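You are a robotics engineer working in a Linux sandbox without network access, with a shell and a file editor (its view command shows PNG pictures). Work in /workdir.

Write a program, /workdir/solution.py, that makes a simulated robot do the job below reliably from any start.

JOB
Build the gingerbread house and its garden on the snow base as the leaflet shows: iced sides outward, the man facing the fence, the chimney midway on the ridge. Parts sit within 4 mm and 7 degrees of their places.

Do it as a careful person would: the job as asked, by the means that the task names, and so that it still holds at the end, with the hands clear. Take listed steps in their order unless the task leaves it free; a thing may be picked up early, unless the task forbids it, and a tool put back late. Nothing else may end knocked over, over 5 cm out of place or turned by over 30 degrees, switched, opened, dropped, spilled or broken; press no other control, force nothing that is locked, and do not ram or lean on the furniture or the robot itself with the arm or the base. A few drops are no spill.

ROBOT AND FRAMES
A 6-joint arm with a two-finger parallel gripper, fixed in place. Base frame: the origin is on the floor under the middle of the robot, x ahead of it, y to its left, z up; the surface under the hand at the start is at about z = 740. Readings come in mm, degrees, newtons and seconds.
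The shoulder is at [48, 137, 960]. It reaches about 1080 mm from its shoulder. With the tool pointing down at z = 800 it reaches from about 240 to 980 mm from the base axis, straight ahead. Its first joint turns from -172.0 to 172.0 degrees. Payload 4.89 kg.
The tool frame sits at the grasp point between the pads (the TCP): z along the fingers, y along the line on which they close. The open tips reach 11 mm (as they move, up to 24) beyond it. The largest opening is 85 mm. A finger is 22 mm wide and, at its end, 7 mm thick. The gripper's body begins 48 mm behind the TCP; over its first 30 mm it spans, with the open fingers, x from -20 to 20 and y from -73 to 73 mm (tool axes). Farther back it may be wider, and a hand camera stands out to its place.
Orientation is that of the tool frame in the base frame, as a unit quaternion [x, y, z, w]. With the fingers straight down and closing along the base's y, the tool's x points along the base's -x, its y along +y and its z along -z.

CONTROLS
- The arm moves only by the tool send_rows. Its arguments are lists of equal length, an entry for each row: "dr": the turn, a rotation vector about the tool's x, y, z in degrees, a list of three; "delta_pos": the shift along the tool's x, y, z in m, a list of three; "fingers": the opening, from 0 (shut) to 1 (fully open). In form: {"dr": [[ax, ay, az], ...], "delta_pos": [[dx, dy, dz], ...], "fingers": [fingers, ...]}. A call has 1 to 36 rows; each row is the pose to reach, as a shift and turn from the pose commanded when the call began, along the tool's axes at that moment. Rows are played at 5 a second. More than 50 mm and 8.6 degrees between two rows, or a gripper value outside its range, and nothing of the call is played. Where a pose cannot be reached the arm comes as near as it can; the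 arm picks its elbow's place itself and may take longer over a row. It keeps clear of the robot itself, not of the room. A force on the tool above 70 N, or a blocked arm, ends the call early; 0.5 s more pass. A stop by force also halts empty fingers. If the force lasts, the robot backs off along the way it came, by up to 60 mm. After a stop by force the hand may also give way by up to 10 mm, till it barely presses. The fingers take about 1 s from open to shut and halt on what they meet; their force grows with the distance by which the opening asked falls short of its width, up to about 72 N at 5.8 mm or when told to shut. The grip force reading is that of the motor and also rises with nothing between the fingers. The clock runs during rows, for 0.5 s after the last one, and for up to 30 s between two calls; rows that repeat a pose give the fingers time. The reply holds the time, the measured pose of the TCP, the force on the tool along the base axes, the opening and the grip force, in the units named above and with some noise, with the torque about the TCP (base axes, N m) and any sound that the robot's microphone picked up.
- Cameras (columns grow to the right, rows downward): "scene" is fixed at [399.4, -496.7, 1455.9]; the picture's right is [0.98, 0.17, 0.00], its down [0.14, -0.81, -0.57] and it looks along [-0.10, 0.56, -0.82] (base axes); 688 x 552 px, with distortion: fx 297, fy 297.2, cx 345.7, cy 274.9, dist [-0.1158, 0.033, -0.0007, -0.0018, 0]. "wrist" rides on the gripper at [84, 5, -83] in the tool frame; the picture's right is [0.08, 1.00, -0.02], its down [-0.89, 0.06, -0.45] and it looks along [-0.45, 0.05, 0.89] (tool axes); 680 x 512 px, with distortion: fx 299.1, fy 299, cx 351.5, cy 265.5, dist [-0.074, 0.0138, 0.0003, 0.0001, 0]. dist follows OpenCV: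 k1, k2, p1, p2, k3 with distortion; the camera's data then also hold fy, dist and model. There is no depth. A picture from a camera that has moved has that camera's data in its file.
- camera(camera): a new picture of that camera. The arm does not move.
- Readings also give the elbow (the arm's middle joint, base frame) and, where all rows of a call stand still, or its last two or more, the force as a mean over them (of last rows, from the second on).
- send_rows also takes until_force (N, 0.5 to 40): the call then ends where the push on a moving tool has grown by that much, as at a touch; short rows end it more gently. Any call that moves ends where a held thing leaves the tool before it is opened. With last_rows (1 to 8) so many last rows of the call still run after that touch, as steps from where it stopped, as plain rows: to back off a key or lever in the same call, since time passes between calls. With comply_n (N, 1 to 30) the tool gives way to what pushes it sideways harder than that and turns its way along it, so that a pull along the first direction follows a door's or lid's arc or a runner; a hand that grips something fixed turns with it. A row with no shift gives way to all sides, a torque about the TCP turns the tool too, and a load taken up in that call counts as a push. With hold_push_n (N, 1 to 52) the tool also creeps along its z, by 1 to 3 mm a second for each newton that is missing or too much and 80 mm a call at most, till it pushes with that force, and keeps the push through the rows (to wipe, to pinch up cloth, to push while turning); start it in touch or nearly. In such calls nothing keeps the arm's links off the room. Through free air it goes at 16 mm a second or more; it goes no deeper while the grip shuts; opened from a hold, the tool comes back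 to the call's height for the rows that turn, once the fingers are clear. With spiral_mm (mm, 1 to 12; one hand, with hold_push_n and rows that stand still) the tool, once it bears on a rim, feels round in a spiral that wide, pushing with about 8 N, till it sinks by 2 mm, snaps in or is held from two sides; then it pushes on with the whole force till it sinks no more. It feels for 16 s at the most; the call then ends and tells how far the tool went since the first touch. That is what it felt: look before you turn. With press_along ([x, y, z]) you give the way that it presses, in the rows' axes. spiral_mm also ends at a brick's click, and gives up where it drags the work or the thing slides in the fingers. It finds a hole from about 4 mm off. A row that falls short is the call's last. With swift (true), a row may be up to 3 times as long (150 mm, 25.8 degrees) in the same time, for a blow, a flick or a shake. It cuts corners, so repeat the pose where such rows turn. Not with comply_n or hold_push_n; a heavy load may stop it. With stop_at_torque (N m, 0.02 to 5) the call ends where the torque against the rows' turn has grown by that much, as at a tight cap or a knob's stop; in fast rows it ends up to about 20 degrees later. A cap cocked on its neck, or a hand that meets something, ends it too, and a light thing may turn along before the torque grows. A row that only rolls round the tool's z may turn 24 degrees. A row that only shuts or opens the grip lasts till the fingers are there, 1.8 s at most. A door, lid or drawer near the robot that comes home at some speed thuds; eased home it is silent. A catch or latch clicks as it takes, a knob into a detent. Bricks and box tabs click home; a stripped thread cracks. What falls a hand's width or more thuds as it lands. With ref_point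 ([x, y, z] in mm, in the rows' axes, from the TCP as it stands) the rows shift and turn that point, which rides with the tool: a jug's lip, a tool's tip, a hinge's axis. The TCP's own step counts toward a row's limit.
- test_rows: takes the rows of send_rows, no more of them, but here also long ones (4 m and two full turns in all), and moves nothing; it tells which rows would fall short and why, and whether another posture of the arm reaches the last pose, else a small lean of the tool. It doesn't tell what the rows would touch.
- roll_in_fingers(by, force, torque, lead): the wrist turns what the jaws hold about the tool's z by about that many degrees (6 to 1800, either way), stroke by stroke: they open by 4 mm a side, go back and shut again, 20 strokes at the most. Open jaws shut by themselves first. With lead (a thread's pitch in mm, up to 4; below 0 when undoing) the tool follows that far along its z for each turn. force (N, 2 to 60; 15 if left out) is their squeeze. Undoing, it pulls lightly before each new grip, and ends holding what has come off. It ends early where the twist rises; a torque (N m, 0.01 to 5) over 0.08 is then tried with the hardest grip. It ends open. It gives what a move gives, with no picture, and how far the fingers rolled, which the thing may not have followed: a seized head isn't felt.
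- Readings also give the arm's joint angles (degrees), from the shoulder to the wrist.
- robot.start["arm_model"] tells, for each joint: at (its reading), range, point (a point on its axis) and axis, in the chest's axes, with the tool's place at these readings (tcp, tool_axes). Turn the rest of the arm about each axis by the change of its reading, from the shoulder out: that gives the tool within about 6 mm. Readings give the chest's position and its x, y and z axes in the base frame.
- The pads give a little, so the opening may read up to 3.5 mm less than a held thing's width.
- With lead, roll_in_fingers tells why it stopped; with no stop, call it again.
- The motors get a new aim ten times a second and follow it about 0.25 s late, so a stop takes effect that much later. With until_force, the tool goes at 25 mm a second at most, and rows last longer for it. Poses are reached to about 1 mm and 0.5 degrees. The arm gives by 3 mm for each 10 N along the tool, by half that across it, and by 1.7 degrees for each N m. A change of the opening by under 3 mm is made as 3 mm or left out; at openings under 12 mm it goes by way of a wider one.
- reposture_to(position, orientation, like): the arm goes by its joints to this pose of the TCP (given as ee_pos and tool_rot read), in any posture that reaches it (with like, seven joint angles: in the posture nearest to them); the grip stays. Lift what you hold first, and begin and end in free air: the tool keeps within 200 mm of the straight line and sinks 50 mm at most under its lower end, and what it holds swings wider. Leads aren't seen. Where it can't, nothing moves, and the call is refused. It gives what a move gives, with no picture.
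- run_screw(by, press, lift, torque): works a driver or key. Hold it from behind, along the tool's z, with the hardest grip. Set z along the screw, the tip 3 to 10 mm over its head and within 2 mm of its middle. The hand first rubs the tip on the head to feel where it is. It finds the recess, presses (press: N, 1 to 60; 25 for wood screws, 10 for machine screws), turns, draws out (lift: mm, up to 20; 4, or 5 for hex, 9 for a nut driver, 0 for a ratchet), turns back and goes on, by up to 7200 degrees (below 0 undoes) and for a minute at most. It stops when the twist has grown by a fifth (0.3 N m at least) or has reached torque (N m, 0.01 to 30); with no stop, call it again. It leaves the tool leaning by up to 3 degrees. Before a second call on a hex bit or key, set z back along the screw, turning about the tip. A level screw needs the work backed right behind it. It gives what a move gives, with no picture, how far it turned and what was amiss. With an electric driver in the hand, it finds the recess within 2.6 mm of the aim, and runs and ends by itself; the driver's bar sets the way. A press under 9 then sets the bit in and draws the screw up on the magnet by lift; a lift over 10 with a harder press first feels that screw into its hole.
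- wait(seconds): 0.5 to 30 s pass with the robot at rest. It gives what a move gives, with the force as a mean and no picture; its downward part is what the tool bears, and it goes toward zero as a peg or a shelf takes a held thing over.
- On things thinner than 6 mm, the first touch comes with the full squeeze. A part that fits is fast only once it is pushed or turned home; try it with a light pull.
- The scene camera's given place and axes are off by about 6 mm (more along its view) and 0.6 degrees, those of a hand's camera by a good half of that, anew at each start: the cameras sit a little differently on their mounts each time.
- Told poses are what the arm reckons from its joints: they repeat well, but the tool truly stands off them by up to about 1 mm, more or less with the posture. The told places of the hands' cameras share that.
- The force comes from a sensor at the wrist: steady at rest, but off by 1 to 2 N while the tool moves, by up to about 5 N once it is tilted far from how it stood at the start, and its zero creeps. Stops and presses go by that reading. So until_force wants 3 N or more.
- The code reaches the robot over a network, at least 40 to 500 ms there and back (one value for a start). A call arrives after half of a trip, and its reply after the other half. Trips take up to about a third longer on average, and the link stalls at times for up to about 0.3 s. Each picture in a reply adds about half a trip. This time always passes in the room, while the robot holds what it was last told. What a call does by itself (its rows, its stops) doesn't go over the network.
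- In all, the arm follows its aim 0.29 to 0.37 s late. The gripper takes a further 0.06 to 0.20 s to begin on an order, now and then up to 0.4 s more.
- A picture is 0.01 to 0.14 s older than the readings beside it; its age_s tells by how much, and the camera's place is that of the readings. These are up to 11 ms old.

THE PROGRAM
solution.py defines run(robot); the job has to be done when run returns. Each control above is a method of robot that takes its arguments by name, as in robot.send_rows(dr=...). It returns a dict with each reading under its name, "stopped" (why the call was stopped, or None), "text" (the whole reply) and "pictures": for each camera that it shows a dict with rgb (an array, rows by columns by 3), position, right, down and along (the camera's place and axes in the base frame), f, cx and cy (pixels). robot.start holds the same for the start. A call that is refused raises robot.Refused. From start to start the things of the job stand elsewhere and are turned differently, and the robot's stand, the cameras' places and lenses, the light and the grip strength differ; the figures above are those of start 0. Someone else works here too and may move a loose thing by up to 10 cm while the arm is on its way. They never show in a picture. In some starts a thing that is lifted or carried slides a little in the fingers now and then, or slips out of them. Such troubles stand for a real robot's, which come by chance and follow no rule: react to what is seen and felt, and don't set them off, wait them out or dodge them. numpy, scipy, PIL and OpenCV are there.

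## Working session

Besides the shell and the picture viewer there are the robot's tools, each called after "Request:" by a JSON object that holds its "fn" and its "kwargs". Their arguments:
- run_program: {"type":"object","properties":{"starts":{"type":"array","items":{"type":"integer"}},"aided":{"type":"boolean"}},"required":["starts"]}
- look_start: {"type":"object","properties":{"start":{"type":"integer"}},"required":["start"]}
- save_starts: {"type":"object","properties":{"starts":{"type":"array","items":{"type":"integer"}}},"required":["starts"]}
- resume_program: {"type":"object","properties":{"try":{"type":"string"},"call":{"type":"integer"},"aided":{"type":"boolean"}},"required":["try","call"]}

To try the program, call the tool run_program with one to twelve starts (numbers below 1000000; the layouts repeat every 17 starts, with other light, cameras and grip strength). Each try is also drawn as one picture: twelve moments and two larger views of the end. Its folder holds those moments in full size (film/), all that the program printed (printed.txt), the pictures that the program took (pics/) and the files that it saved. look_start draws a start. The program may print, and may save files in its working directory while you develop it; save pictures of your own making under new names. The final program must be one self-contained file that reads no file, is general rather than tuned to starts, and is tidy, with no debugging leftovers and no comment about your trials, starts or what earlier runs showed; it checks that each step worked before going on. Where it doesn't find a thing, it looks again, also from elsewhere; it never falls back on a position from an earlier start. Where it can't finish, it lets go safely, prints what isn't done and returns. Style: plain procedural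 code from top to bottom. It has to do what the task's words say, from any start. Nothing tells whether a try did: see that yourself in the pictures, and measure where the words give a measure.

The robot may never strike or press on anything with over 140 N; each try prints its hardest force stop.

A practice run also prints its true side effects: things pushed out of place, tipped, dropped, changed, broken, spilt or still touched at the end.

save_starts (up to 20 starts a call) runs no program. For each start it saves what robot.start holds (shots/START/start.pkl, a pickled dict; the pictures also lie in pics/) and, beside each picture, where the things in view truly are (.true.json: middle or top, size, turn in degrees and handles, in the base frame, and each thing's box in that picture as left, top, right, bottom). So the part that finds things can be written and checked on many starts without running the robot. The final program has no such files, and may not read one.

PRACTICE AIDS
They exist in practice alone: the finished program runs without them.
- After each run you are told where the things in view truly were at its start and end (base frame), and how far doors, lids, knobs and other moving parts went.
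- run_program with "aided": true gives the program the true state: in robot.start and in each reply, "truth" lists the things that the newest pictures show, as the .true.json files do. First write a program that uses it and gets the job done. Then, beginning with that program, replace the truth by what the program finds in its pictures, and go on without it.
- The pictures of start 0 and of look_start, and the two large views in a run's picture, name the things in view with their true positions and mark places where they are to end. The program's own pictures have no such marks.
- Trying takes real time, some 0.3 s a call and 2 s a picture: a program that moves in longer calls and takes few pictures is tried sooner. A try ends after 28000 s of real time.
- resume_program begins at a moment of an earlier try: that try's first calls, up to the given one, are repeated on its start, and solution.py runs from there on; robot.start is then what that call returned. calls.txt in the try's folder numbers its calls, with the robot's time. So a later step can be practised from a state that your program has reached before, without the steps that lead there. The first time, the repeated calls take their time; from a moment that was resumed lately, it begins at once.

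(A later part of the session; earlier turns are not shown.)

```bash
cd /workdir && wc -l dev/p*.py && cat dev/build.sh
```

```text
   177 dev/p1_motion.py
   237 dev/p2_shapes.py
   220 dev/p3_vision.py
    80 dev/p4_finding.py
   269 dev/p5_things.py
   255 dev/p6_travel.py
   112 dev/p7_icing.py
   196 dev/p8_plan.py
   427 dev/p9_job.py
  2021 dev/prog.py
  3994 total
#!/bin/bash
# dev build keeps '# DEV' lines and appends dev/hooks.py; "final" strips them
cd /workdir && cat dev/p[0-9]*.py dev/hooks.py > dev/prog.py
if [ "$1" = final ]; then cat dev/p[0-9]*.py | grep -v '# DEV$' > solution.py; else cat dev/prog.py "$@" > solution.py; fi
```

```bash
cd /workdir && cat dev/p9_job.py
```

```text
# ---------------------------------------------------------------- finding things again

CLEARLY_SEEN, BARELY_SEEN = 0.25, 0.16


def carry(things, move):
    for thing in things:
        thing.pose = move @ thing.pose


def check_place(group, pictures, radius, yaws=(0,), spread=ON_TABLE, least=CLEARLY_SEEN):
    """Fit things anew near where they are thought to be. True if they are seen there."""
    score, move = best_fit(group, pictures, radius, yaws, spread)
    note("check", group[0].kind, score, six(inv(group[0].pose) @ move @ group[0].pose))  # DEV
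    if score > least:
        carry([W.base, *W.built.values()] if group[0] is W.base else group, move)
    return score > least


def with_contents(holder):
    """The base alone, or a rack followed by all that stands in it."""
    return [holder] + [thing for thing in surroundings() if holder.kind in RACKED and thing.kind in FLAT
                       and thing.pose[2, 2] > 0.99 and distance_to(holder, [thing.pose[:3, 3]])[0] < -2]


def rack_of(part):
    return next((rack for rack in W.things if any(thing is part for thing in with_contents(rack)[1:])), None)


def relocate(holder):
    """Find a rack or the base again, with what stands in it. True if it has been moved."""
    before, pictures = holder.pose, look_at(middle_of(holder), 350, 3)
    if not (check_place(with_contents(holder), pictures, 4, least=0.35)
            or check_place(with_contents(holder), pictures, 120, range(-40, 41, 4), least=BARELY_SEEN)):
        raise Trouble(f"the {holder.kind} is gone")
    return gap(before, holder.pose)[0] > 4


def refit(part, pictures):
    """Fit a part anew near its pose, level on the table if that fits about as well. True if it is seen."""
    if part.pose[2, 2] > 0.999:
        return check_place([part], pictures, *((4, [0], ON_TABLE, BARELY_SEEN) if rack_of(part) else (12,)))
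    score, move = best_fit([part], pictures, 12, spread=ANYHOW)
    fits = [(0.9 * score, move @ part.pose)]
    spot = apply(fits[0][1], np.multiply(SPOTS[part.kind][2], W.scale))
    W.things = without(W.things, [part])
    for rest in likely_poses(part.kind):
        score, group = fit_at(part.kind, rest, spot[:2], pictures)
        fits.append((score, group[0].pose))
    W.things.append(part)
    score, pose = max(fits, key=lambda fit: fit[0])
    note("check", part.kind, score, six(inv(part.pose) @ pose), [fit[0] for fit in fits])  # DEV
    if score > CLEARLY_SEEN:
        part.pose = pose
    return score > CLEARLY_SEEN


def seek(part):
    """Look for a part that is not where it was, first round there and then all over the table."""
    W.things = without(W.things, [part])
    pictures = look_at(np.r_[middle_of(part)[:2], W.table], 330, 4)
    note("SEEK", part.kind, six(part.pose), truth_gap(part))  # DEV
    for pose in (part.pose, W.origin):
        again = new_thing(part.kind, pose)
        if check_place([again], pictures, 4):
            W.things.append(again)
            return note("FOUND", again.kind, six(again.pose), truth_gap(again))
    for found in find(part.kind, pictures) or []:
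        W.things.append(found)
        found.doubtful = found.kind.split()[-1] in ICING
        return note("FOUND", found.kind, six(found.pose), truth_gap(found))
    raise Trouble(f"the {part.kind} is lost")


# ---------------------------------------------------------------- taking a part

def backed_off(tool, part, opening):
    """The pose behind a grip at which the fingers are clear of the part."""
    for back in range(30, 111, 10):
        pose = tool @ shift(z=-back)
        if clearance(pose, opening, [part]) > 14:
            break
    return pose


def roomiest_opening(tool, width):
    """The opening that keeps the fingers farthest both from the part and from its neighbours."""
    openings = np.minimum(width + np.array([SLACK, 12, 18]), OPEN)
    return max(openings, key=lambda opening: clearance(tool, opening, W.things) + opening / 100)


def closings(kind, width):
    """Pairs of openings to try on a part, the gentlest first: one to close with and one to hold with.

    The jaws squeeze fully, which crushes a biscuit, when they go under about 4.3 mm; and they
    shut by 3 mm more, which dents a sweet, when they barely touch and are asked for 1 mm less.
    """
    if width > 10:
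        first, step = {"pop": (0.8, 0.25), "gumdrop": (0.55, 0.17), "chimney": (-1.5, 0.5)}.get(
            kind.split()[-1], (0.7, 0.4))
        return [(width - short,) * 2 for short in np.arange(first, 4.6, step)]
    thin = [(min(4.85, hold), hold) for hold in np.linspace(5.5, 4.5, 16)]
    return [(1.6 + width / 2,) * 2] * 2 * int(width > 6.6) + thin


def close_on(kind, width):
    """Close the fingers, by tries and only as hard as needed. True if they hold the part."""
    grasp = W.aim
    enough = 1.2 if kind == "pop" else 0.9 if is_round(kind) else 2.4 if width < 10 else 3.5
    for count, (closing, holding) in enumerate(closings(kind, width)):
        W.opening = min(OPEN, max(12, width + 3, holding + 3.5) + count * 0.37 % 1.5)
        follow([grasp @ shift(z=-1)] * 2)
        W.opening = holding
        follow([grasp] * 4, closing)
        note("closing", width - holding, W.width, W.squeeze)  # DEV
        if W.squeeze >= enough:
            return width - 6 < W.width < width + 4
    return False


def pick(plan):
    """Look at a part from two sides, grip it as planned and lift it."""
    part, rack = plan.part, rack_of(plan.part)
    stance = min(twins(part.kind, part.pose), key=lambda twin: gap(twin, plan.start)[1])
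    opening = roomiest_opening(plan.start @ plan.grip, plan.width)
    ready = backed_off(plan.start @ plan.grip, part, opening)
    pictures = pictures_from([second_view(ready, part)], opening)
    set_fingers(opening)
    travel(ready)
    pictures.append(take_picture())
    if rack and not check_place(with_contents(rack), pictures, 12):
        if relocate(rack):
            raise Trouble(f"the {rack.kind} has been moved")
        set_fingers(opening)
        travel(ready)
    if not refit(part, pictures):
        W.missed = part
        raise Trouble(f"the {part.kind} is not where it was")
    note("before", truth_gap(part))  # DEV
    grasps = [twin @ inv(stance) @ plan.start @ plan.grip for twin in twins(part.kind, part.pose)]
    grasp = min(grasps, key=lambda pose: gap(pose, ready)[1])
    if max(gap(grasp, plan.start @ plan.grip)) > 8:
        raise Trouble(f"the {part.kind} lies otherwise than it seemed")
    ready, W.origin = backed_off(grasp, part, opening), part.pose
    if glide(ready @ shift(z=8)) and glide(grasp, until_force=6) and close_on(part.kind, plan.width):
        W.held, W.grip, W.held_width = part, plan.grip @ inv(grasp) @ W.tool, plan.width
        note("gripped", plan.width, W.width, W.squeeze, six(inv(grasp) @ W.tool))  # DEV
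        if glide(shift(z=18) @ grasp, until_force=15) and glide(shift(z=32) @ grasp):
            return
        raise Trouble(f"the {part.kind} did not come up")
    note("blocked", W.force, W.width, six(inv(grasp) @ W.tool))  # DEV
    set_fingers(opening)
    glide(ready)
    raise Trouble(f"the fingers did not get hold of the {part.kind}")


def still_held():
    """Whether the fingers feel the part; a sweet, which is held lightly, may be seen instead."""
    if W.squeeze > 0.7 or not is_round(W.held.kind):
        return W.squeeze > 0.4
    return colour_fit([new_thing(W.held.kind, W.tool @ inv(W.grip), W.held.shape[:1])], [take_picture()]) > 0.3


def check_grip(picture):
    """Correct the grip by the look of the held part; a biscuit that is seen edge on tells too little."""
    if not still_held():
        raise Trouble(f"the {W.held.kind} slipped out")
    note("in hand", W.width, W.squeeze, truth_gap(W.held))  # DEV
    if W.held_width > 10:
        part = new_thing(W.held.kind, W.tool @ np.diag([1, min(1, W.width / W.held_width), 1, 1]) @ inv(W.grip))
        downward = W.tool[:3, :3] @ (-W.tool[2, :3] * (1, 0, 1))
        slide = search([part], [picture], [np.eye(4)], np.arange(0, 16)[:, None] * downward, surroundings())[0][1]
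        pads, sway = W.tool @ shift(z=tip_reach(W.width) - 7), 3 if is_round(part.kind) else 0.3
        fits = []
        for start, trust in ((np.eye(4), 1.0), (slide, 0.9)):
            move, share = refine(moved([part], start), [picture], (0.7, 0.3, 0.7, sway, 1.5, sway),
                                 surroundings(), start @ pads, 8)
            fits.append((trust * share, move @ start))
        share, move = max(fits, key=lambda fit: fit[0])
        if share > CLEARLY_SEEN:
            carry([W.held], move)
            W.grip = inv(W.held.pose) @ W.tool
        note("regrip", share, six(inv(pads) @ move @ pads), truth_gap(W.held))  # DEV


# ---------------------------------------------------------------- setting a part in

HOVER = 24.0
PROBES = ((0, 0), (2.4, 0), (-2.4, 0), (4.8, 0), (-4.8, 0), (1.2, 2.2), (1.2, -2.2), (-1.2, 2.2), (-1.2, -2.2))


def engagement(kind, holder):
    """How far a part goes from its first touch till it is home."""
    return ({"roof": 14, "upper tree": 55}.get(kind, 11.5) if holder is W.base else 10) * W.scale


def last_slide(kind):
    """How much of its way a part may slide by itself, where the fingertips can't follow."""
    return 4.0 if "gumdrop" in kind else 7.0 if kind == "upper tree" else 0.0


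def height_over(place):
    return (inv(place) @ W.tool @ inv(W.grip))[2, 3]


def touch_down(place, force=4.0):
    """Lower the held part toward a place till it meets something. Returns how far short it is."""
    glide(place @ shift(z=-4) @ W.grip, 1.5, until_force=force)
    if not still_held():
        raise Trouble(f"the {W.held.kind} slipped out")
    note("left", six(inv(place) @ W.tool @ inv(W.grip)), W.force)  # DEV
    return height_over(place)


def feel_slide(place, depth):
    """Stand a biscuit beside its slot, which levels it and tells how far it has slid in the fingers."""
    rim = place @ shift(z=depth)
    beside = max((rim @ shift(y=side) for side in (-6, 6)), key=lambda pose: room_at(pose @ shift(z=10) @ W.grip))
    way = [pose @ shift(z=height_over(place) + 5) @ W.grip for pose in (rim, beside)]
    follow([way[0], way[0], way[1]])
    slide = touch_down(beside) + 1
    note("SLID", slide)  # DEV
    follow([way[1], way[1], way[0]])
    W.grip = shift(z=slide) @ W.grip


def push_in(place, depth):
    """Lower a biscuit into its slot by touch, feeling round for it if need be. True if it went in."""
    allowed = 21 * W.scale if depth > 30 else 3.0
    force = float(np.clip(2 * W.squeeze, 5, 9))
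    if touch_down(place, force) > allowed and depth < 30:
        feel_slide(place, depth)
        touch_down(place, force)
    if height_over(place) > allowed:
        follow([W.aim] * 5, hold_push_n=force, spiral_mm=4, press_along=(-place[:3, 2] @ W.aim[:3, :3]).tolist())
        note("SPIRAL", height_over(place))  # DEV
    return height_over(place) <= allowed and still_held()


def ease_past(place, depth, limit):
    """Lower a part past the rim by millimetres, as long as it bears less than the limit. True if it passed."""
    free = None
    for height in np.arange(depth + 4, depth - 4.5, -1):
        glide(place @ shift(z=height) @ W.grip)
        take_reading(W.robot.wait(seconds=0.5))
        free = W.force if free is None else free
        note("ease", height, W.force - free)  # DEV
        if (W.force - free) @ place[:3, 2] > limit:
            glide(place @ shift(z=depth + 4) @ W.grip)
            note("PROBE missed")  # DEV
            return False
    return True


def ease_in(place, depth):
    """Set in a sweet or a roof, which a stop by force would push askew. True if it went in.

    Spots round the place are tried in turn, first across the closing line, as the grip is least sure that way.
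    """
    across = turn(z=atand(W.grip[1, 1], W.grip[0, 1]) - 90)
    if not glide(place @ shift(z=depth + 4) @ W.grip, 2, until_force=3.5):
        return False
    for probe in PROBES:
        spot = place @ shift(*apply(across, (*probe, 0)))
        if ease_past(spot, depth, 1.5 if is_round(W.held.kind) else 2.5):
            return touch_down(spot @ shift(z=3 * is_round(W.held.kind)), 3.5) < 5
    return False


def let_go():
    """Open the fingers and draw them back from the held part."""
    part, W.held = W.held, None
    part.pose = W.tool @ inv(W.grip)
    set_fingers(roomiest_opening(W.aim, W.held_width))
    glide(backed_off(W.aim, part, W.opening))


def set_in(holder, place):
    """Carry the held part to a place on the base or in a rack, set it in and let go of it."""
    kind, on_holder = W.held.kind, inv(holder.pose) @ place
    depth = engagement(kind, holder)
    above = on_holder @ shift(z=depth + HOVER)
    for _ in range(3):
        asides = [holder.pose @ above @ shift(x, y, 6) @ W.grip
                  for x, y in ((0, 0), (4, 0), (-4, 0), (0, 4), (0, -4))]
        travel(max(asides, key=lambda pose: min(4, room_at(pose))))
        hover, picture = W.aim, take_picture()
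        check_grip(picture)
        if not check_place(with_contents(holder), [picture], 4, spread=(2, 2, 0.2, 0, 0, 0.5)):
            if relocate(holder):
                continue
            travel(hover)
        glide(holder.pose @ above @ W.grip)
        place = holder.pose @ on_holder
        if touch_down(place) < 8 if kind == "chimney" else (push_in if kind in FLAT else ease_in)(place, depth):
            return let_go()
        glide(holder.pose @ above @ W.grip)
    raise Trouble(f"the {kind} did not go into its place")


def set_down(holder, pose):
    """Leave the held part in a rack or, with no holder, on the table."""
    if holder:
        return set_in(holder, pose)
    travel(shift(z=HOVER) @ pose @ W.grip)
    check_grip(take_picture())
    glide(shift(z=-1 if is_round(W.held.kind) else -4) @ pose @ W.grip, 1.5, until_force=3.5)
    W.grip = inv(pose) @ W.tool
    let_go()


def is_home(part, on_base, pictures):
    """Whether the pictures show a part in its place."""
    check_place([W.base], pictures, 4, spread=(2, 2, 0.2, 0, 0, 0.5))
    place = W.base.pose @ on_base
    part.pose = min(twins(part.kind, place), key=lambda twin: gap(twin, part.pose)[1])
    score, move = best_fit([part], pictures, 2, spread=(1.5, 1.5, 1.5, 1.5, 1.5, 1.5))
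    distance, angle = norm(apply(move, middle_of(part)) - middle_of(part)), norm(rotvec(move))
    note("placed", part.kind, score, distance, angle, truth_gap(part))  # DEV
    return score > BARELY_SEEN and distance < 3.5 and angle < 6


# ---------------------------------------------------------------- the job

def park(part):
    """Move a part to where it can be gripped better. False if it can't be gripped."""
    for holder, places in parking_places(part):
        plan = None if holder and rack_of(part) else plan_move([part], places)
        if plan:
            note("== PARK", part.kind, plan.cost, arm_coords(plan.start @ plan.grip)[3:], arm_coords(plan.end @ plan.grip)[3:])  # DEV
            pick(plan)
            set_down(holder, plan.end)
            return True
    return False


def clear_the_way(steps):
    """Move aside a loose part that the steps before its own would box in. True if there is none."""
    for index, (kind, _) in enumerate(steps):
        earlier = [new_thing(other, W.base.pose @ place) for other, place in steps[:index]]
        for part in W.things:
            if part.kind == kind and distance_to(W.base, [middle_of(part)])[0] < 90 and not rack_of(part):
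                things, choices = without(W.things, [part]) + earlier, stances(kind, [part.pose])
                if all(best_stance(choices, grip, width, things, 10 - firmness)[0] is None
                       for firmness, grip, width in grips_for(kind, W.scale)) and park(part):
                    return False
    return True


def move_one(step, kind, on_base):
    """Bring a part to its place, or to where it can be gripped better. True once it is in."""
    if W.missed:
        part, W.missed = W.missed, None
        seek(part)
    spares = [thing for thing in without(W.things, W.built.values()) if thing.kind == kind]
    if not spares:
        return False
    for part in spares:
        if part.doubtful:
            face_the_icing(part, view_faces(part.pose, middle_of(part), 200))
    plan = plan_move(spares, [W.base.pose @ on_base @ shift(z=last_slide(kind))])
    if not plan:
        if not any(map(park, spares)):
            raise Trouble(f"there is no way to grip the {kind}")
        return False
    note("==", kind, plan.cost, apply(plan.grip, [0, 0, 24.5]) / W.scale, arm_coords(plan.start @ plan.grip)[3:], arm_coords(plan.end @ plan.grip)[3:])  # DEV
    as_held = inv(W.base.pose) @ plan.end @ shift(z=-last_slide(kind))
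    pick(plan)
    set_in(W.base, W.base.pose @ as_held)
    pictures = [take_picture(), *pictures_from([second_view(W.aim, plan.part)], W.opening)]
    if not (is_home(plan.part, on_base, pictures)
            or is_home(plan.part, on_base, pictures + look_at(middle_of(plan.part), 220, 4))):
        note("TROUBLE not seen home")  # DEV
    W.built[step] = plan.part
    return True


def free_the_hand():
    """After a trouble, put down what is still held, or note that it has slipped out."""
    if W.held and still_held():
        for holder, places in parking_places(W.held):
            pose, _ = best_stance(stances(W.held.kind, places), W.grip, W.held_width, surroundings())
            if pose is not None:
                return set_down(holder, pose)
    elif W.held:
        W.held.pose = W.tool @ inv(W.grip)
        W.missed, W.held = W.held, None


def persist(step, *details):
    """Work at a step till it is done, through troubles. False if it does not come off."""
    for _ in range(5):
        try:
            free_the_hand()
            if not W.held and step(*details):
                return True
        except Trouble as trouble:
            print(f"Trying again, as {trouble}.")
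            note("TROUBLE", trouble)  # DEV
    return False


def run(robot):
    W.robot, W.opening, W.held, W.missed = robot, OPEN, None, None
    W.table, W.mount_error, W.white = 740.0, np.eye(4), np.array([215.0, 208.0, 195.0])
    W.things, W.built, W.clouds, W.track, W.clutter = [], {}, [], [], np.zeros(GRID.shape[:2])
    take_reading(robot.start)
    track_aim(W.tool)
    W.mount = inv(W.tool) @ take_picture().told
    find_all(["wall rack", "figure rack", "roof", "roof", "chimney", "pop", "pop",
              "red gumdrop", "yellow gumdrop", "purple gumdrop"], find_base())
    W.spots = [thing.pose[:2, 3] for thing in W.things if thing.kind != "leaflet"]
    W.origin = W.base.pose
    note("found", W.scale, six(W.base.pose), six(W.mount_error), len(W.spots))  # DEV
    for rack in [thing for thing in W.things if thing.kind in RACKED]:
        study_rack(rack)
    persist(clear_the_way, leaflet_steps())
    for step, (kind, on_base) in enumerate(leaflet_steps()):
        if not persist(move_one, step, kind, on_base):
            W.missed = None
            note("FAILED", kind)  # DEV
            if W.held:
                return
    look_at(W.base.pose[:3, 3], 330, 4)
    note("end")  # DEV
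```

```bash
cd /workdir && cat dev/p1_motion.py dev/p2_shapes.py
```

```text
"""Build the gingerbread house and its garden on the snow base.

All things are known by their shapes, up to one common scale. They are found by
fitting the edges of these shapes to pictures of the hand's camera. Each part is
looked at, gripped, looked at in the hand, set in by touch and checked in its place.

Lengths are in mm and angles in degrees; poses are 4x4 matrices in the base frame.
"""
from functools import lru_cache
from itertools import product
from types import SimpleNamespace

import cv2
import numpy as np
from scipy import ndimage
from scipy.spatial.transform import Rotation

# What is known about the robot and the room; run() fills it.
W = SimpleNamespace()


# ---------------------------------------------------------------- poses

def shift(x=0.0, y=0.0, z=0.0):
    pose = np.eye(4)
    pose[:3, 3] = x, y, z
    return pose


def turn(x=0.0, y=0.0, z=0.0):
    """The turn about the rotation vector (x, y, z)."""
    pose = np.eye(4)
    pose[:3, :3] = cv2.Rodrigues(np.radians([x, y, z]))[0]
    return pose


def inv(pose):
    return np.linalg.inv(pose)


def apply(pose, points):
    return np.asarray(points, float) @ pose[:3, :3].T + pose[:3, 3]


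def norm(vectors):
    return np.sqrt(np.einsum("...i,...i", vectors, vectors))


def unit(vectors):
    return vectors / (norm(vectors)[..., None] + 1e-12)


def rotvec(pose):
    return Rotation.from_matrix(pose[:3, :3]).as_rotvec(degrees=True)


def gap(a, b):
    """The distance and the angle between two poses."""
    return norm(a[:3, 3] - b[:3, 3]), norm(rotvec(inv(a) @ b))


def sind(angle):
    return np.sin(np.radians(angle))


def cosd(angle):
    return np.cos(np.radians(angle))


def atand(y, x):
    return np.degrees(np.arctan2(y, x))


# ---------------------------------------------------------------- the arm

SHOULDER = np.array([60.0, 0.0, 960.0])
UPPER_ARM, FOREARM, WRIST_SIDE, WRIST_LINK, HAND_LENGTH = 425.0, 392.0, 134.0, 100.0, 242.0
STRETCH, FOLD, SPIN_RANGE = 813.0, 190.0, 167.0
OPEN = 85.0
DOWN = np.diag([-1.0, 1.0, -1.0, 1.0])


def arm_coords(pose):
    """A tool pose as (swing, radius, height, pitch, roll, spin), which follow the joints."""
    wrist = pose[:3, 3] - HAND_LENGTH * pose[:3, 2] - SHOULDER
    side = min(1.0, WRIST_SIDE / norm(wrist[:2]))
    swing = atand(wrist[1], wrist[0]) - np.degrees(np.arcsin(side))
    local = turn(z=-swing) @ shift(-SHOULDER[0]) @ pose
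    pitch = atand(local[0, 2], -local[2, 2])
    roll = np.degrees(np.arcsin(np.clip(local[1, 2], -1, 1)))
    spin = atand(local[1, 0], local[1, 1])
    return np.array([swing, local[0, 3], local[2, 3], pitch, roll, spin])


def arm_pose(coords):
    swing, radius, height, pitch, roll, spin = coords
    place = shift(radius, WRIST_SIDE + HAND_LENGTH * sind(roll), height)
    return (shift(SHOULDER[0]) @ turn(z=swing) @ place
            @ turn(y=-pitch) @ turn(x=roll) @ turn(z=-spin) @ DOWN)


def forearm_end(coords):
    """Where the forearm ends, outward and upward from the shoulder."""
    _, radius, height, pitch, roll, _ = coords
    length = HAND_LENGTH * cosd(roll)
    return np.array([radius - length * sind(pitch) - WRIST_LINK * cosd(pitch),
                     height - SHOULDER[2] + length * cosd(pitch) - WRIST_LINK * sind(pitch)])


def reachable(pose):
    coords = arm_coords(pose)
    return (FOLD < norm(forearm_end(coords)) <= STRETCH
            and abs(coords[4]) < 72 and abs(coords[5]) < SPIN_RANGE)


def within_reach(coords):
    """The same arm coordinates, drawn in or pushed out as far as the arm's length needs."""
    out, up = forearm_end(coords)
    least, most = (np.sqrt(max(span ** 2 - up ** 2, 0.0)) for span in (FOLD + 1, STRETCH - 0.1))
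    return np.add(coords, [0, np.clip(out, max(least, 100), most) - out, 0, 0, 0, 0])


def bearing(point):
    return atand(point[1] - SHOULDER[1], point[0] - SHOULDER[0])


# ---------------------------------------------------------------- moving

def take_reading(reply):
    W.tool = shift(*reply["ee_pos"])
    W.tool[:3, :3] = Rotation.from_quat(reply["tool_rot"]).as_matrix()
    W.width, W.squeeze = reply["grip_width"], reply["finger_force"]
    W.force = np.array(reply.get("mean force", reply["wrist_force"]))


def line(start, end, step=40.0, angle_step=7.0):
    """Poses along the straight way between two poses, without the first."""
    distance, angle = gap(start, end)
    count = max(1, int(np.ceil(max(distance / step, angle / angle_step))))
    move, spin = end[:3, 3] - start[:3, 3], rotvec(inv(start) @ end)
    return [shift(*move * part) @ start @ turn(*spin * part)
            for part in np.arange(1, count + 1) / count]


def track_aim(aim):
    """Keep W.aim, the pose that the robot was last told, in line with the readings since its last stop.

    A single reading stands up to a millimetre off that pose; many of them tell it better.
    """
    if not W.track or gap(aim, W.track[-1][0])[0] > 3:
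        W.track = W.track[-11:] + [(aim, W.tool)]
    star = 110 * np.r_[np.eye(3), -np.eye(3)]
    aimed, read = (np.concatenate([apply(pose, star) for pose in poses]) for poses in zip(*W.track))
    fix = shift(*read.mean(axis=0))
    fix[:3, :3] = Rotation.align_vectors(read - read.mean(axis=0), aimed - aimed.mean(axis=0))[0].as_matrix()
    fix = fix @ shift(*-aimed.mean(axis=0))
    W.aim, W.track = fix @ aim, [(fix @ pose, reading) for pose, reading in W.track]


def follow(poses, first_opening=None, **options):
    """Play poses as rows. False if a force or the arm's limits ended the move early."""
    openings = np.array([first_opening or W.opening] + [W.opening] * (len(poses) - 1)) / OPEN
    for first in range(0, len(poses), 36):
        some = poses[first:first + 36]
        rows = [inv(W.aim) @ pose for pose in some]
        reply = W.robot.send_rows(dr=[rotvec(row).tolist() for row in rows],
                                  delta_pos=[(row[:3, 3] / 1000).tolist() for row in rows],
                                  fingers=openings[first:first + 36].tolist(), **options)
        take_reading(reply)
        distance, angle = gap(W.tool, some[-1])
        fell_short = (distance > 2 or angle > 0.8) and norm(W.force) < 6
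        if reply["stopped"] or "hold_push_n" in options or fell_short:
            W.track = []
        track_aim(some[-1])
        if reply["stopped"] or distance > 8 or angle > 1.5:
            return False
    return True


# ---------------------------------------------------------------- solids

UPRIGHT = turn(x=90)
SIDEWAYS = turn(z=90) @ turn(x=90)


def box(width, depth, x=0.0, y=0.0):
    return np.array([(-1, -1), (1, -1), (1, 1), (-1, 1)]) * (width / 2, depth / 2) + (x, y)


def arc(radius, x=0.0, y=0.0, start=0.0, end=342.0, count=20):
    angles = np.linspace(start, end, count)
    return np.c_[x + radius * cosd(angles), y + radius * sind(angles)]


def mirrored(*half):
    """A whole outline from its right half, given from bottom to top."""
    return np.array([*half, *[(-x, y) for x, y in half[::-1] if x > 1e-6]], float)


def solid(outline, holes, colour, frame):
    """What prisms and turned solids share: a map of the distance from their outline."""
    step = max(0.4, np.ptp(outline, axis=0).max() / 350)
    corner = outline.min(0) - 3
    inside = np.zeros(((np.ptp(outline, axis=0) + 6) / step).astype(int)[::-1] + 1, np.uint8)
    for ring, value in [(outline, 1), *[(hole, 0) for hole in holes]]:
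        cv2.fillPoly(inside, [np.round((ring - corner) / step).astype(np.int32)], value)
    depth = np.maximum(ndimage.distance_transform_edt(inside) - 1, 0)
    field = (ndimage.distance_transform_edt(1 - inside) - depth) * step
    return SimpleNamespace(field=field, corner=corner, step=step, colour=colour,
                           frame=frame, unframe=inv(frame))


def prism(outline, low, high, colour=None, holes=(), frame=np.eye(4), scale=1.0):
    """An anticlockwise outline drawn out along z.

    Each sample of its edges holds a point, a direction and the normals of the two faces.
    """
    outline, low, high = np.array(outline) * scale, low * scale, high * scale
    holes = [np.array(hole)[::-1] * scale for hole in holes]
    piece = solid(outline, holes, colour, frame)
    spacing = max(1.5, np.ptp(outline, axis=0).max() / 80)
    up, edges = np.array([0.0, 0.0, 1.0]), []

    def add_edge(start, end, face, other_face):
        count = max(1, round(norm(end - start) / spacing))
        for part in (np.arange(count) + 0.5) / count:
            edges.append([start + (end - start) * part, unit(end - start), face, other_face])

    for ring in [outline, *holes]:
        ring = np.c_[ring, np.zeros(len(ring))]
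        outward = unit(np.cross(np.roll(ring, -1, axis=0) - ring, up))
        for k, point in enumerate(ring):
            add_edge(ring[k - 1] + high * up, point + high * up, outward[k - 1], up)
            add_edge(ring[k - 1] + low * up, point + low * up, outward[k - 1], -up)
            if np.cross(outward[k - 1], outward[k]) @ up > 0:
                add_edge(point + low * up, point + high * up, outward[k - 1], outward[k])
    piece.edges = np.array(edges) @ frame[:3, :3].T
    piece.edges[:, 0] += frame[:3, 3]
    cells = np.argwhere(piece.field < max(-2.5, 0.6 * piece.field.min()))
    cells = cells[np.random.default_rng(0).choice(len(cells), 40)]
    spots = cells[:, ::-1] * piece.step + piece.corner
    piece.skin = apply(frame, np.c_[spots, np.tile([low, high], 20)])
    piece.bounds = np.array([[*outline.min(0), low], [*outline.max(0), high]])
    piece.turned = False
    return piece


def lathe(profile, colour=None, scale=1.0):
    """A profile of (radius, z), from bottom to top, turned about z."""
    profile = np.array(profile) * scale
    piece = solid(mirrored(*profile), [], colour, np.eye(4))
    meridian = []
    for start, end in zip(profile, profile[1:]):
        count = max(1, round(norm(end - start) / 1.5))
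        across, up = unit(end - start)
        for part in (np.arange(count) + 0.5) / count:
            radius, z = start + (end - start) * part
            meridian.append([(radius, 0, z), (0, 1, 0), (up, 0, -across), (up, 0, -across)])
    piece.edges = np.concatenate([np.array(meridian) @ turn(z=angle)[:3, :3].T
                                  for angle in range(0, 360, 8)])
    radius, low, high = profile[:, 0].max(), profile[0, 1], profile[-1, 1]
    heights = np.linspace(min((low + high) / 2, high - 1.4 * radius), high - 0.5 * radius, 20)
    piece.skin = np.c_[arc(0.4 * radius, end=2600), heights]
    piece.bounds = np.array([[-radius, -radius, low], [radius, radius, high]])
    piece.turned = True
    return piece


def piece_distance(piece, points):
    """The signed distance of points, given in the piece's own frame, from its surface."""
    flat = points[..., :2]
    if piece.turned:
        flat = np.stack([norm(flat), points[..., 2]], axis=-1)
    cells = (flat - piece.corner) / piece.step
    kept = np.clip(cells, 0, np.array(piece.field.shape[::-1]) - 1)
    index = np.round(kept).astype(int)
    distance = piece.field[index[..., 1], index[..., 0]] + norm(cells - kept) * piece.step
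    if piece.turned:
        return distance
    beyond = np.maximum(piece.bounds[0, 2] - points[..., 2], points[..., 2] - piece.bounds[1, 2])
    return np.where((distance > 0) & (beyond > 0),
                    np.hypot(distance, beyond), np.maximum(distance, beyond))


def distance_to(thing, points):
    local = apply(inv(thing.pose), points)
    return np.min([piece_distance(piece, apply(piece.unframe, local))
                   for piece in thing.shape], axis=0)


def hidden_by(thing, points, eye, margin):
    """Which points the thing, grown by margin, hides from the eye."""
    hidden = np.zeros(len(points), bool)
    for piece in thing.shape:
        unplace = piece.unframe @ inv(thing.pose)
        start = apply(unplace, points)
        way = apply(unplace, eye) - start + 1e-9
        crossings = (piece.bounds[:, None] + [[[-margin]], [[margin]]] - start) / way
        enter = np.maximum(crossings.min(0).max(1), 0)
        leave = np.minimum(crossings.max(0).min(1), 1)
        near = np.flatnonzero((enter < leave) & ~hidden)
        if len(near):
            parts = np.linspace(enter[near], leave[near], 14)[..., None]
            hidden[near] = piece_distance(piece, start[near] + parts * way[near]).min(0) < margin
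    return hidden


# ---------------------------------------------------------------- the hand's shape

def tip_reach(width):
    """How far the fingertips stand beyond the tool's point at this opening."""
    return float(np.interp(width, [10, 20, 40, 60, 85], [24.7, 24.5, 22.9, 19.4, 11.3]))


@lru_cache(maxsize=None)
def hand_shape(width):
    y, z = width / 2, tip_reach(width)
    knuckle = np.array([min(63 + width / 7, 71), -65 - width * 0.29])
    pad = [(y, z), (y, z - 38), (y + 13.5, z - 42), (y + 13.5, z - 8), (y + 7, z - 7), (y + 7, z)]
    joint = [(y + 2, z - 38), (y + 2, z - 58), (y + 31, z - 58), (y + 29, z - 46), (y + 13, z - 40)]
    links = [(y + 2, z - 48), (6, -55), (20, -100), (42, -100), knuckle - (3, 12),
             knuckle + (1, 2), (y + 31, z - 52)]
    camera = [(37, -118), (37, -127), (73, -121), (101, -109), (91, -86), (63, -97)]
    pieces = [prism(outline, -half, half, frame=turn(z=side) @ SIDEWAYS)
              for side in (0, 180) for outline, half in ((pad, 11), (joint, 14), (links, 19.5))]
    return pieces + [
        prism(mirrored((43, -110), (43, -85), (18, -49)), -20, 20, frame=SIDEWAYS),
        prism(arc(39, end=330, count=12), -200, -103),
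        prism(box(22, 38, -46), -125, -86),
        prism(camera, -20, 20, frame=UPRIGHT)]


@lru_cache(maxsize=None)
def hand_points(width):
    """Points on the hand's surface, and the room that each needs; least at the fingertips."""
    hand = SimpleNamespace(pose=np.eye(4), shape=hand_shape(width))
    lattice = np.mgrid[-60:101:10, -70:71:10, -200:-30:10].reshape(3, -1).T
    faces = lattice[abs(distance_to(hand, lattice) + 4) < 5]
    points = np.concatenate([*[piece.edges[:, 0] for piece in hand.shape], faces])
    spacing = np.select([points[:, 2:] > tip_reach(width) - 9, points[:, 2:] > -36], [2.5, 5.0], 10.0)
    points = points[np.unique(np.c_[np.round(points / spacing), spacing], axis=0, return_index=True)[1]]
    return points, np.interp(tip_reach(width) - points[:, 2], [10, 60, 110], [0, 1.5, 6])


def edge_points(shape):
    points = np.concatenate([piece.edges[:, 0] for piece in shape])
    return points[::len(points) // 300 + 1]


# ---------------------------------------------------------------- the kit

SLOPE = 40.0
APEX = 72 + 55 * sind(SLOPE) / cosd(SLOPE)
BASE_TOP, BASE_FLOOR, RACK_TOP, RACK_FLOOR = 17.0, 6.0, 14.0, 4.0
HOUSE_Y = 48.0
RACK_ROWS = (-57.0, -19.0, 19.0, 57.0)
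GUMDROP_HOLES = {"purple": (0, -98), "yellow": (0, -68), "red": (0, -38)}
POP_HOLES = ((-46, -48), (-100, -52))
POP_STICK = 55.0
FLAT = ("window gable", "door gable", "side wall", "lower tree", "upper tree", "man", "fence")


def on_slope(down, out):
    """A gable's point, so far down from the apex and so far out from the slope."""
    return down * cosd(SLOPE) + out * sind(SLOPE), APEX - down * sind(SLOPE) + out * cosd(SLOPE)


def kit_shapes(scale):
    """The shapes of all things. Flat parts stand in their xz plane, with the icing toward -y."""
    def slab(outline, low, high, colour, holes=()):
        return prism(outline, low, high, colour, holes, scale=scale)

    def flat(outline, thickness, colour, holes=()):
        return [prism(outline, -thickness / 2, thickness / 2, colour, holes, UPRIGHT, scale)]

    slots = [box(111, 8, 0, HOUSE_Y + 55), box(111, 8, 0, HOUSE_Y - 55), box(33, 8, 88, -52)]
    for side in (-1, 1):
        slots += [box(8, 95, 51.5 * side, HOUSE_Y), box(21, 7, 108 * side, HOUSE_Y),
                  box(65, 8, 58 * side, -102)]
    slots += [arc(8.8, *hole) for hole in GUMDROP_HOLES.values()]
    slots += [arc(3.5, *hole, end=324, count=10) for hole in POP_HOLES]
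    peg = [on_slope(*p) for p in ((59.2, 0), (59.2, 10), (57, 13.4), (48, 13.4), (45.8, 10), (45.8, 0))]
    gable = mirrored((55, 0), (55, 72), *peg, (0, APEX))
    door = mirrored((12.5, 13), *arc(12.5, 0, 40, 0, 90, 5))
    fence = mirrored((32, 0), (32, 35), (24, 44), (16, 35), (8, 44), (0, 35))
    lower_tree = mirrored((10, 0), (10, 20), (28.5, 20), (15, 40), (22.5, 40), (12.4, 57.5),
                          (16.3, 57.5), (6.5, 72), (5.5, 72), (3.5, 68), (3.5, 47.5))
    upper_tree = mirrored((3.5, 30), (3.5, 0), (28.5, 0), (17, 22.3), (22.5, 22.3),
                          (12.8, 40), (16, 40), (0, 70))
    man = mirrored((16, 0), (15, 12), (10.5, 26), (9.7, 40.3),
                   *arc(5.2, 19, 45.5, -90, 90, 5), (7, 51), *arc(10, 0, 64, -60, 90, 8))
    return {
        "base": [slab(box(277, 237), 6, BASE_TOP, "white", slots),
                 slab(box(288, 248), 0, 6, None)],
        "wall rack": [slab(box(127, 144), 0, RACK_TOP, None)],
        "figure rack": [slab(box(171, 144), 0, RACK_TOP, None)],
        "gable": flat(gable, 7, "brown"),
        "window gable": flat(gable, 7, "brown", [box(22, 24, 0, 55)]),
        "door gable": flat(gable, 7, "brown", [door]),
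        "side wall": flat(box(94, 70, 0, 35), 7, "brown"),
        "fence": flat(fence, 7, "brown"),
        "man": flat(man, 7, "brown"),
        "lower tree": flat(lower_tree, 6, "green"),
        "upper tree": flat(upper_tree, 6, "green"),
        "roof": [slab(box(143.5, 82.4), 0, 7, "brown", [box(10, 15, x, -10) for x in (-55, 55)]),
                 slab(box(22, 22, 0, -4.7), 7, 21.4, "pink"),
                 slab(box(138, 3, 0, -37), 7, 8.5, "white")],
        "chimney": [*flat(mirrored((0, 11.4), (13.6, 0), (15.7, 0), (15.7, 38)), 24, "brown"),
                    slab(box(33.2, 25.8), 38, 41.2, "white")],
        "pop": [lathe(arc(11, 0, POP_STICK, -90, 90, 23), "pink", scale),
                lathe([(0, 0), *arc(1, 2, 1, -90, 0, 4), (3, POP_STICK - 11)], "white", scale)],
        **{colour + " gumdrop": [lathe([(0, 0), *arc(1, 7, 1, -90, 0, 10), *arc(8, 0, 16, 0, 90, 12)],
                                       colour, scale)] for colour in GUMDROP_HOLES},
    }
```

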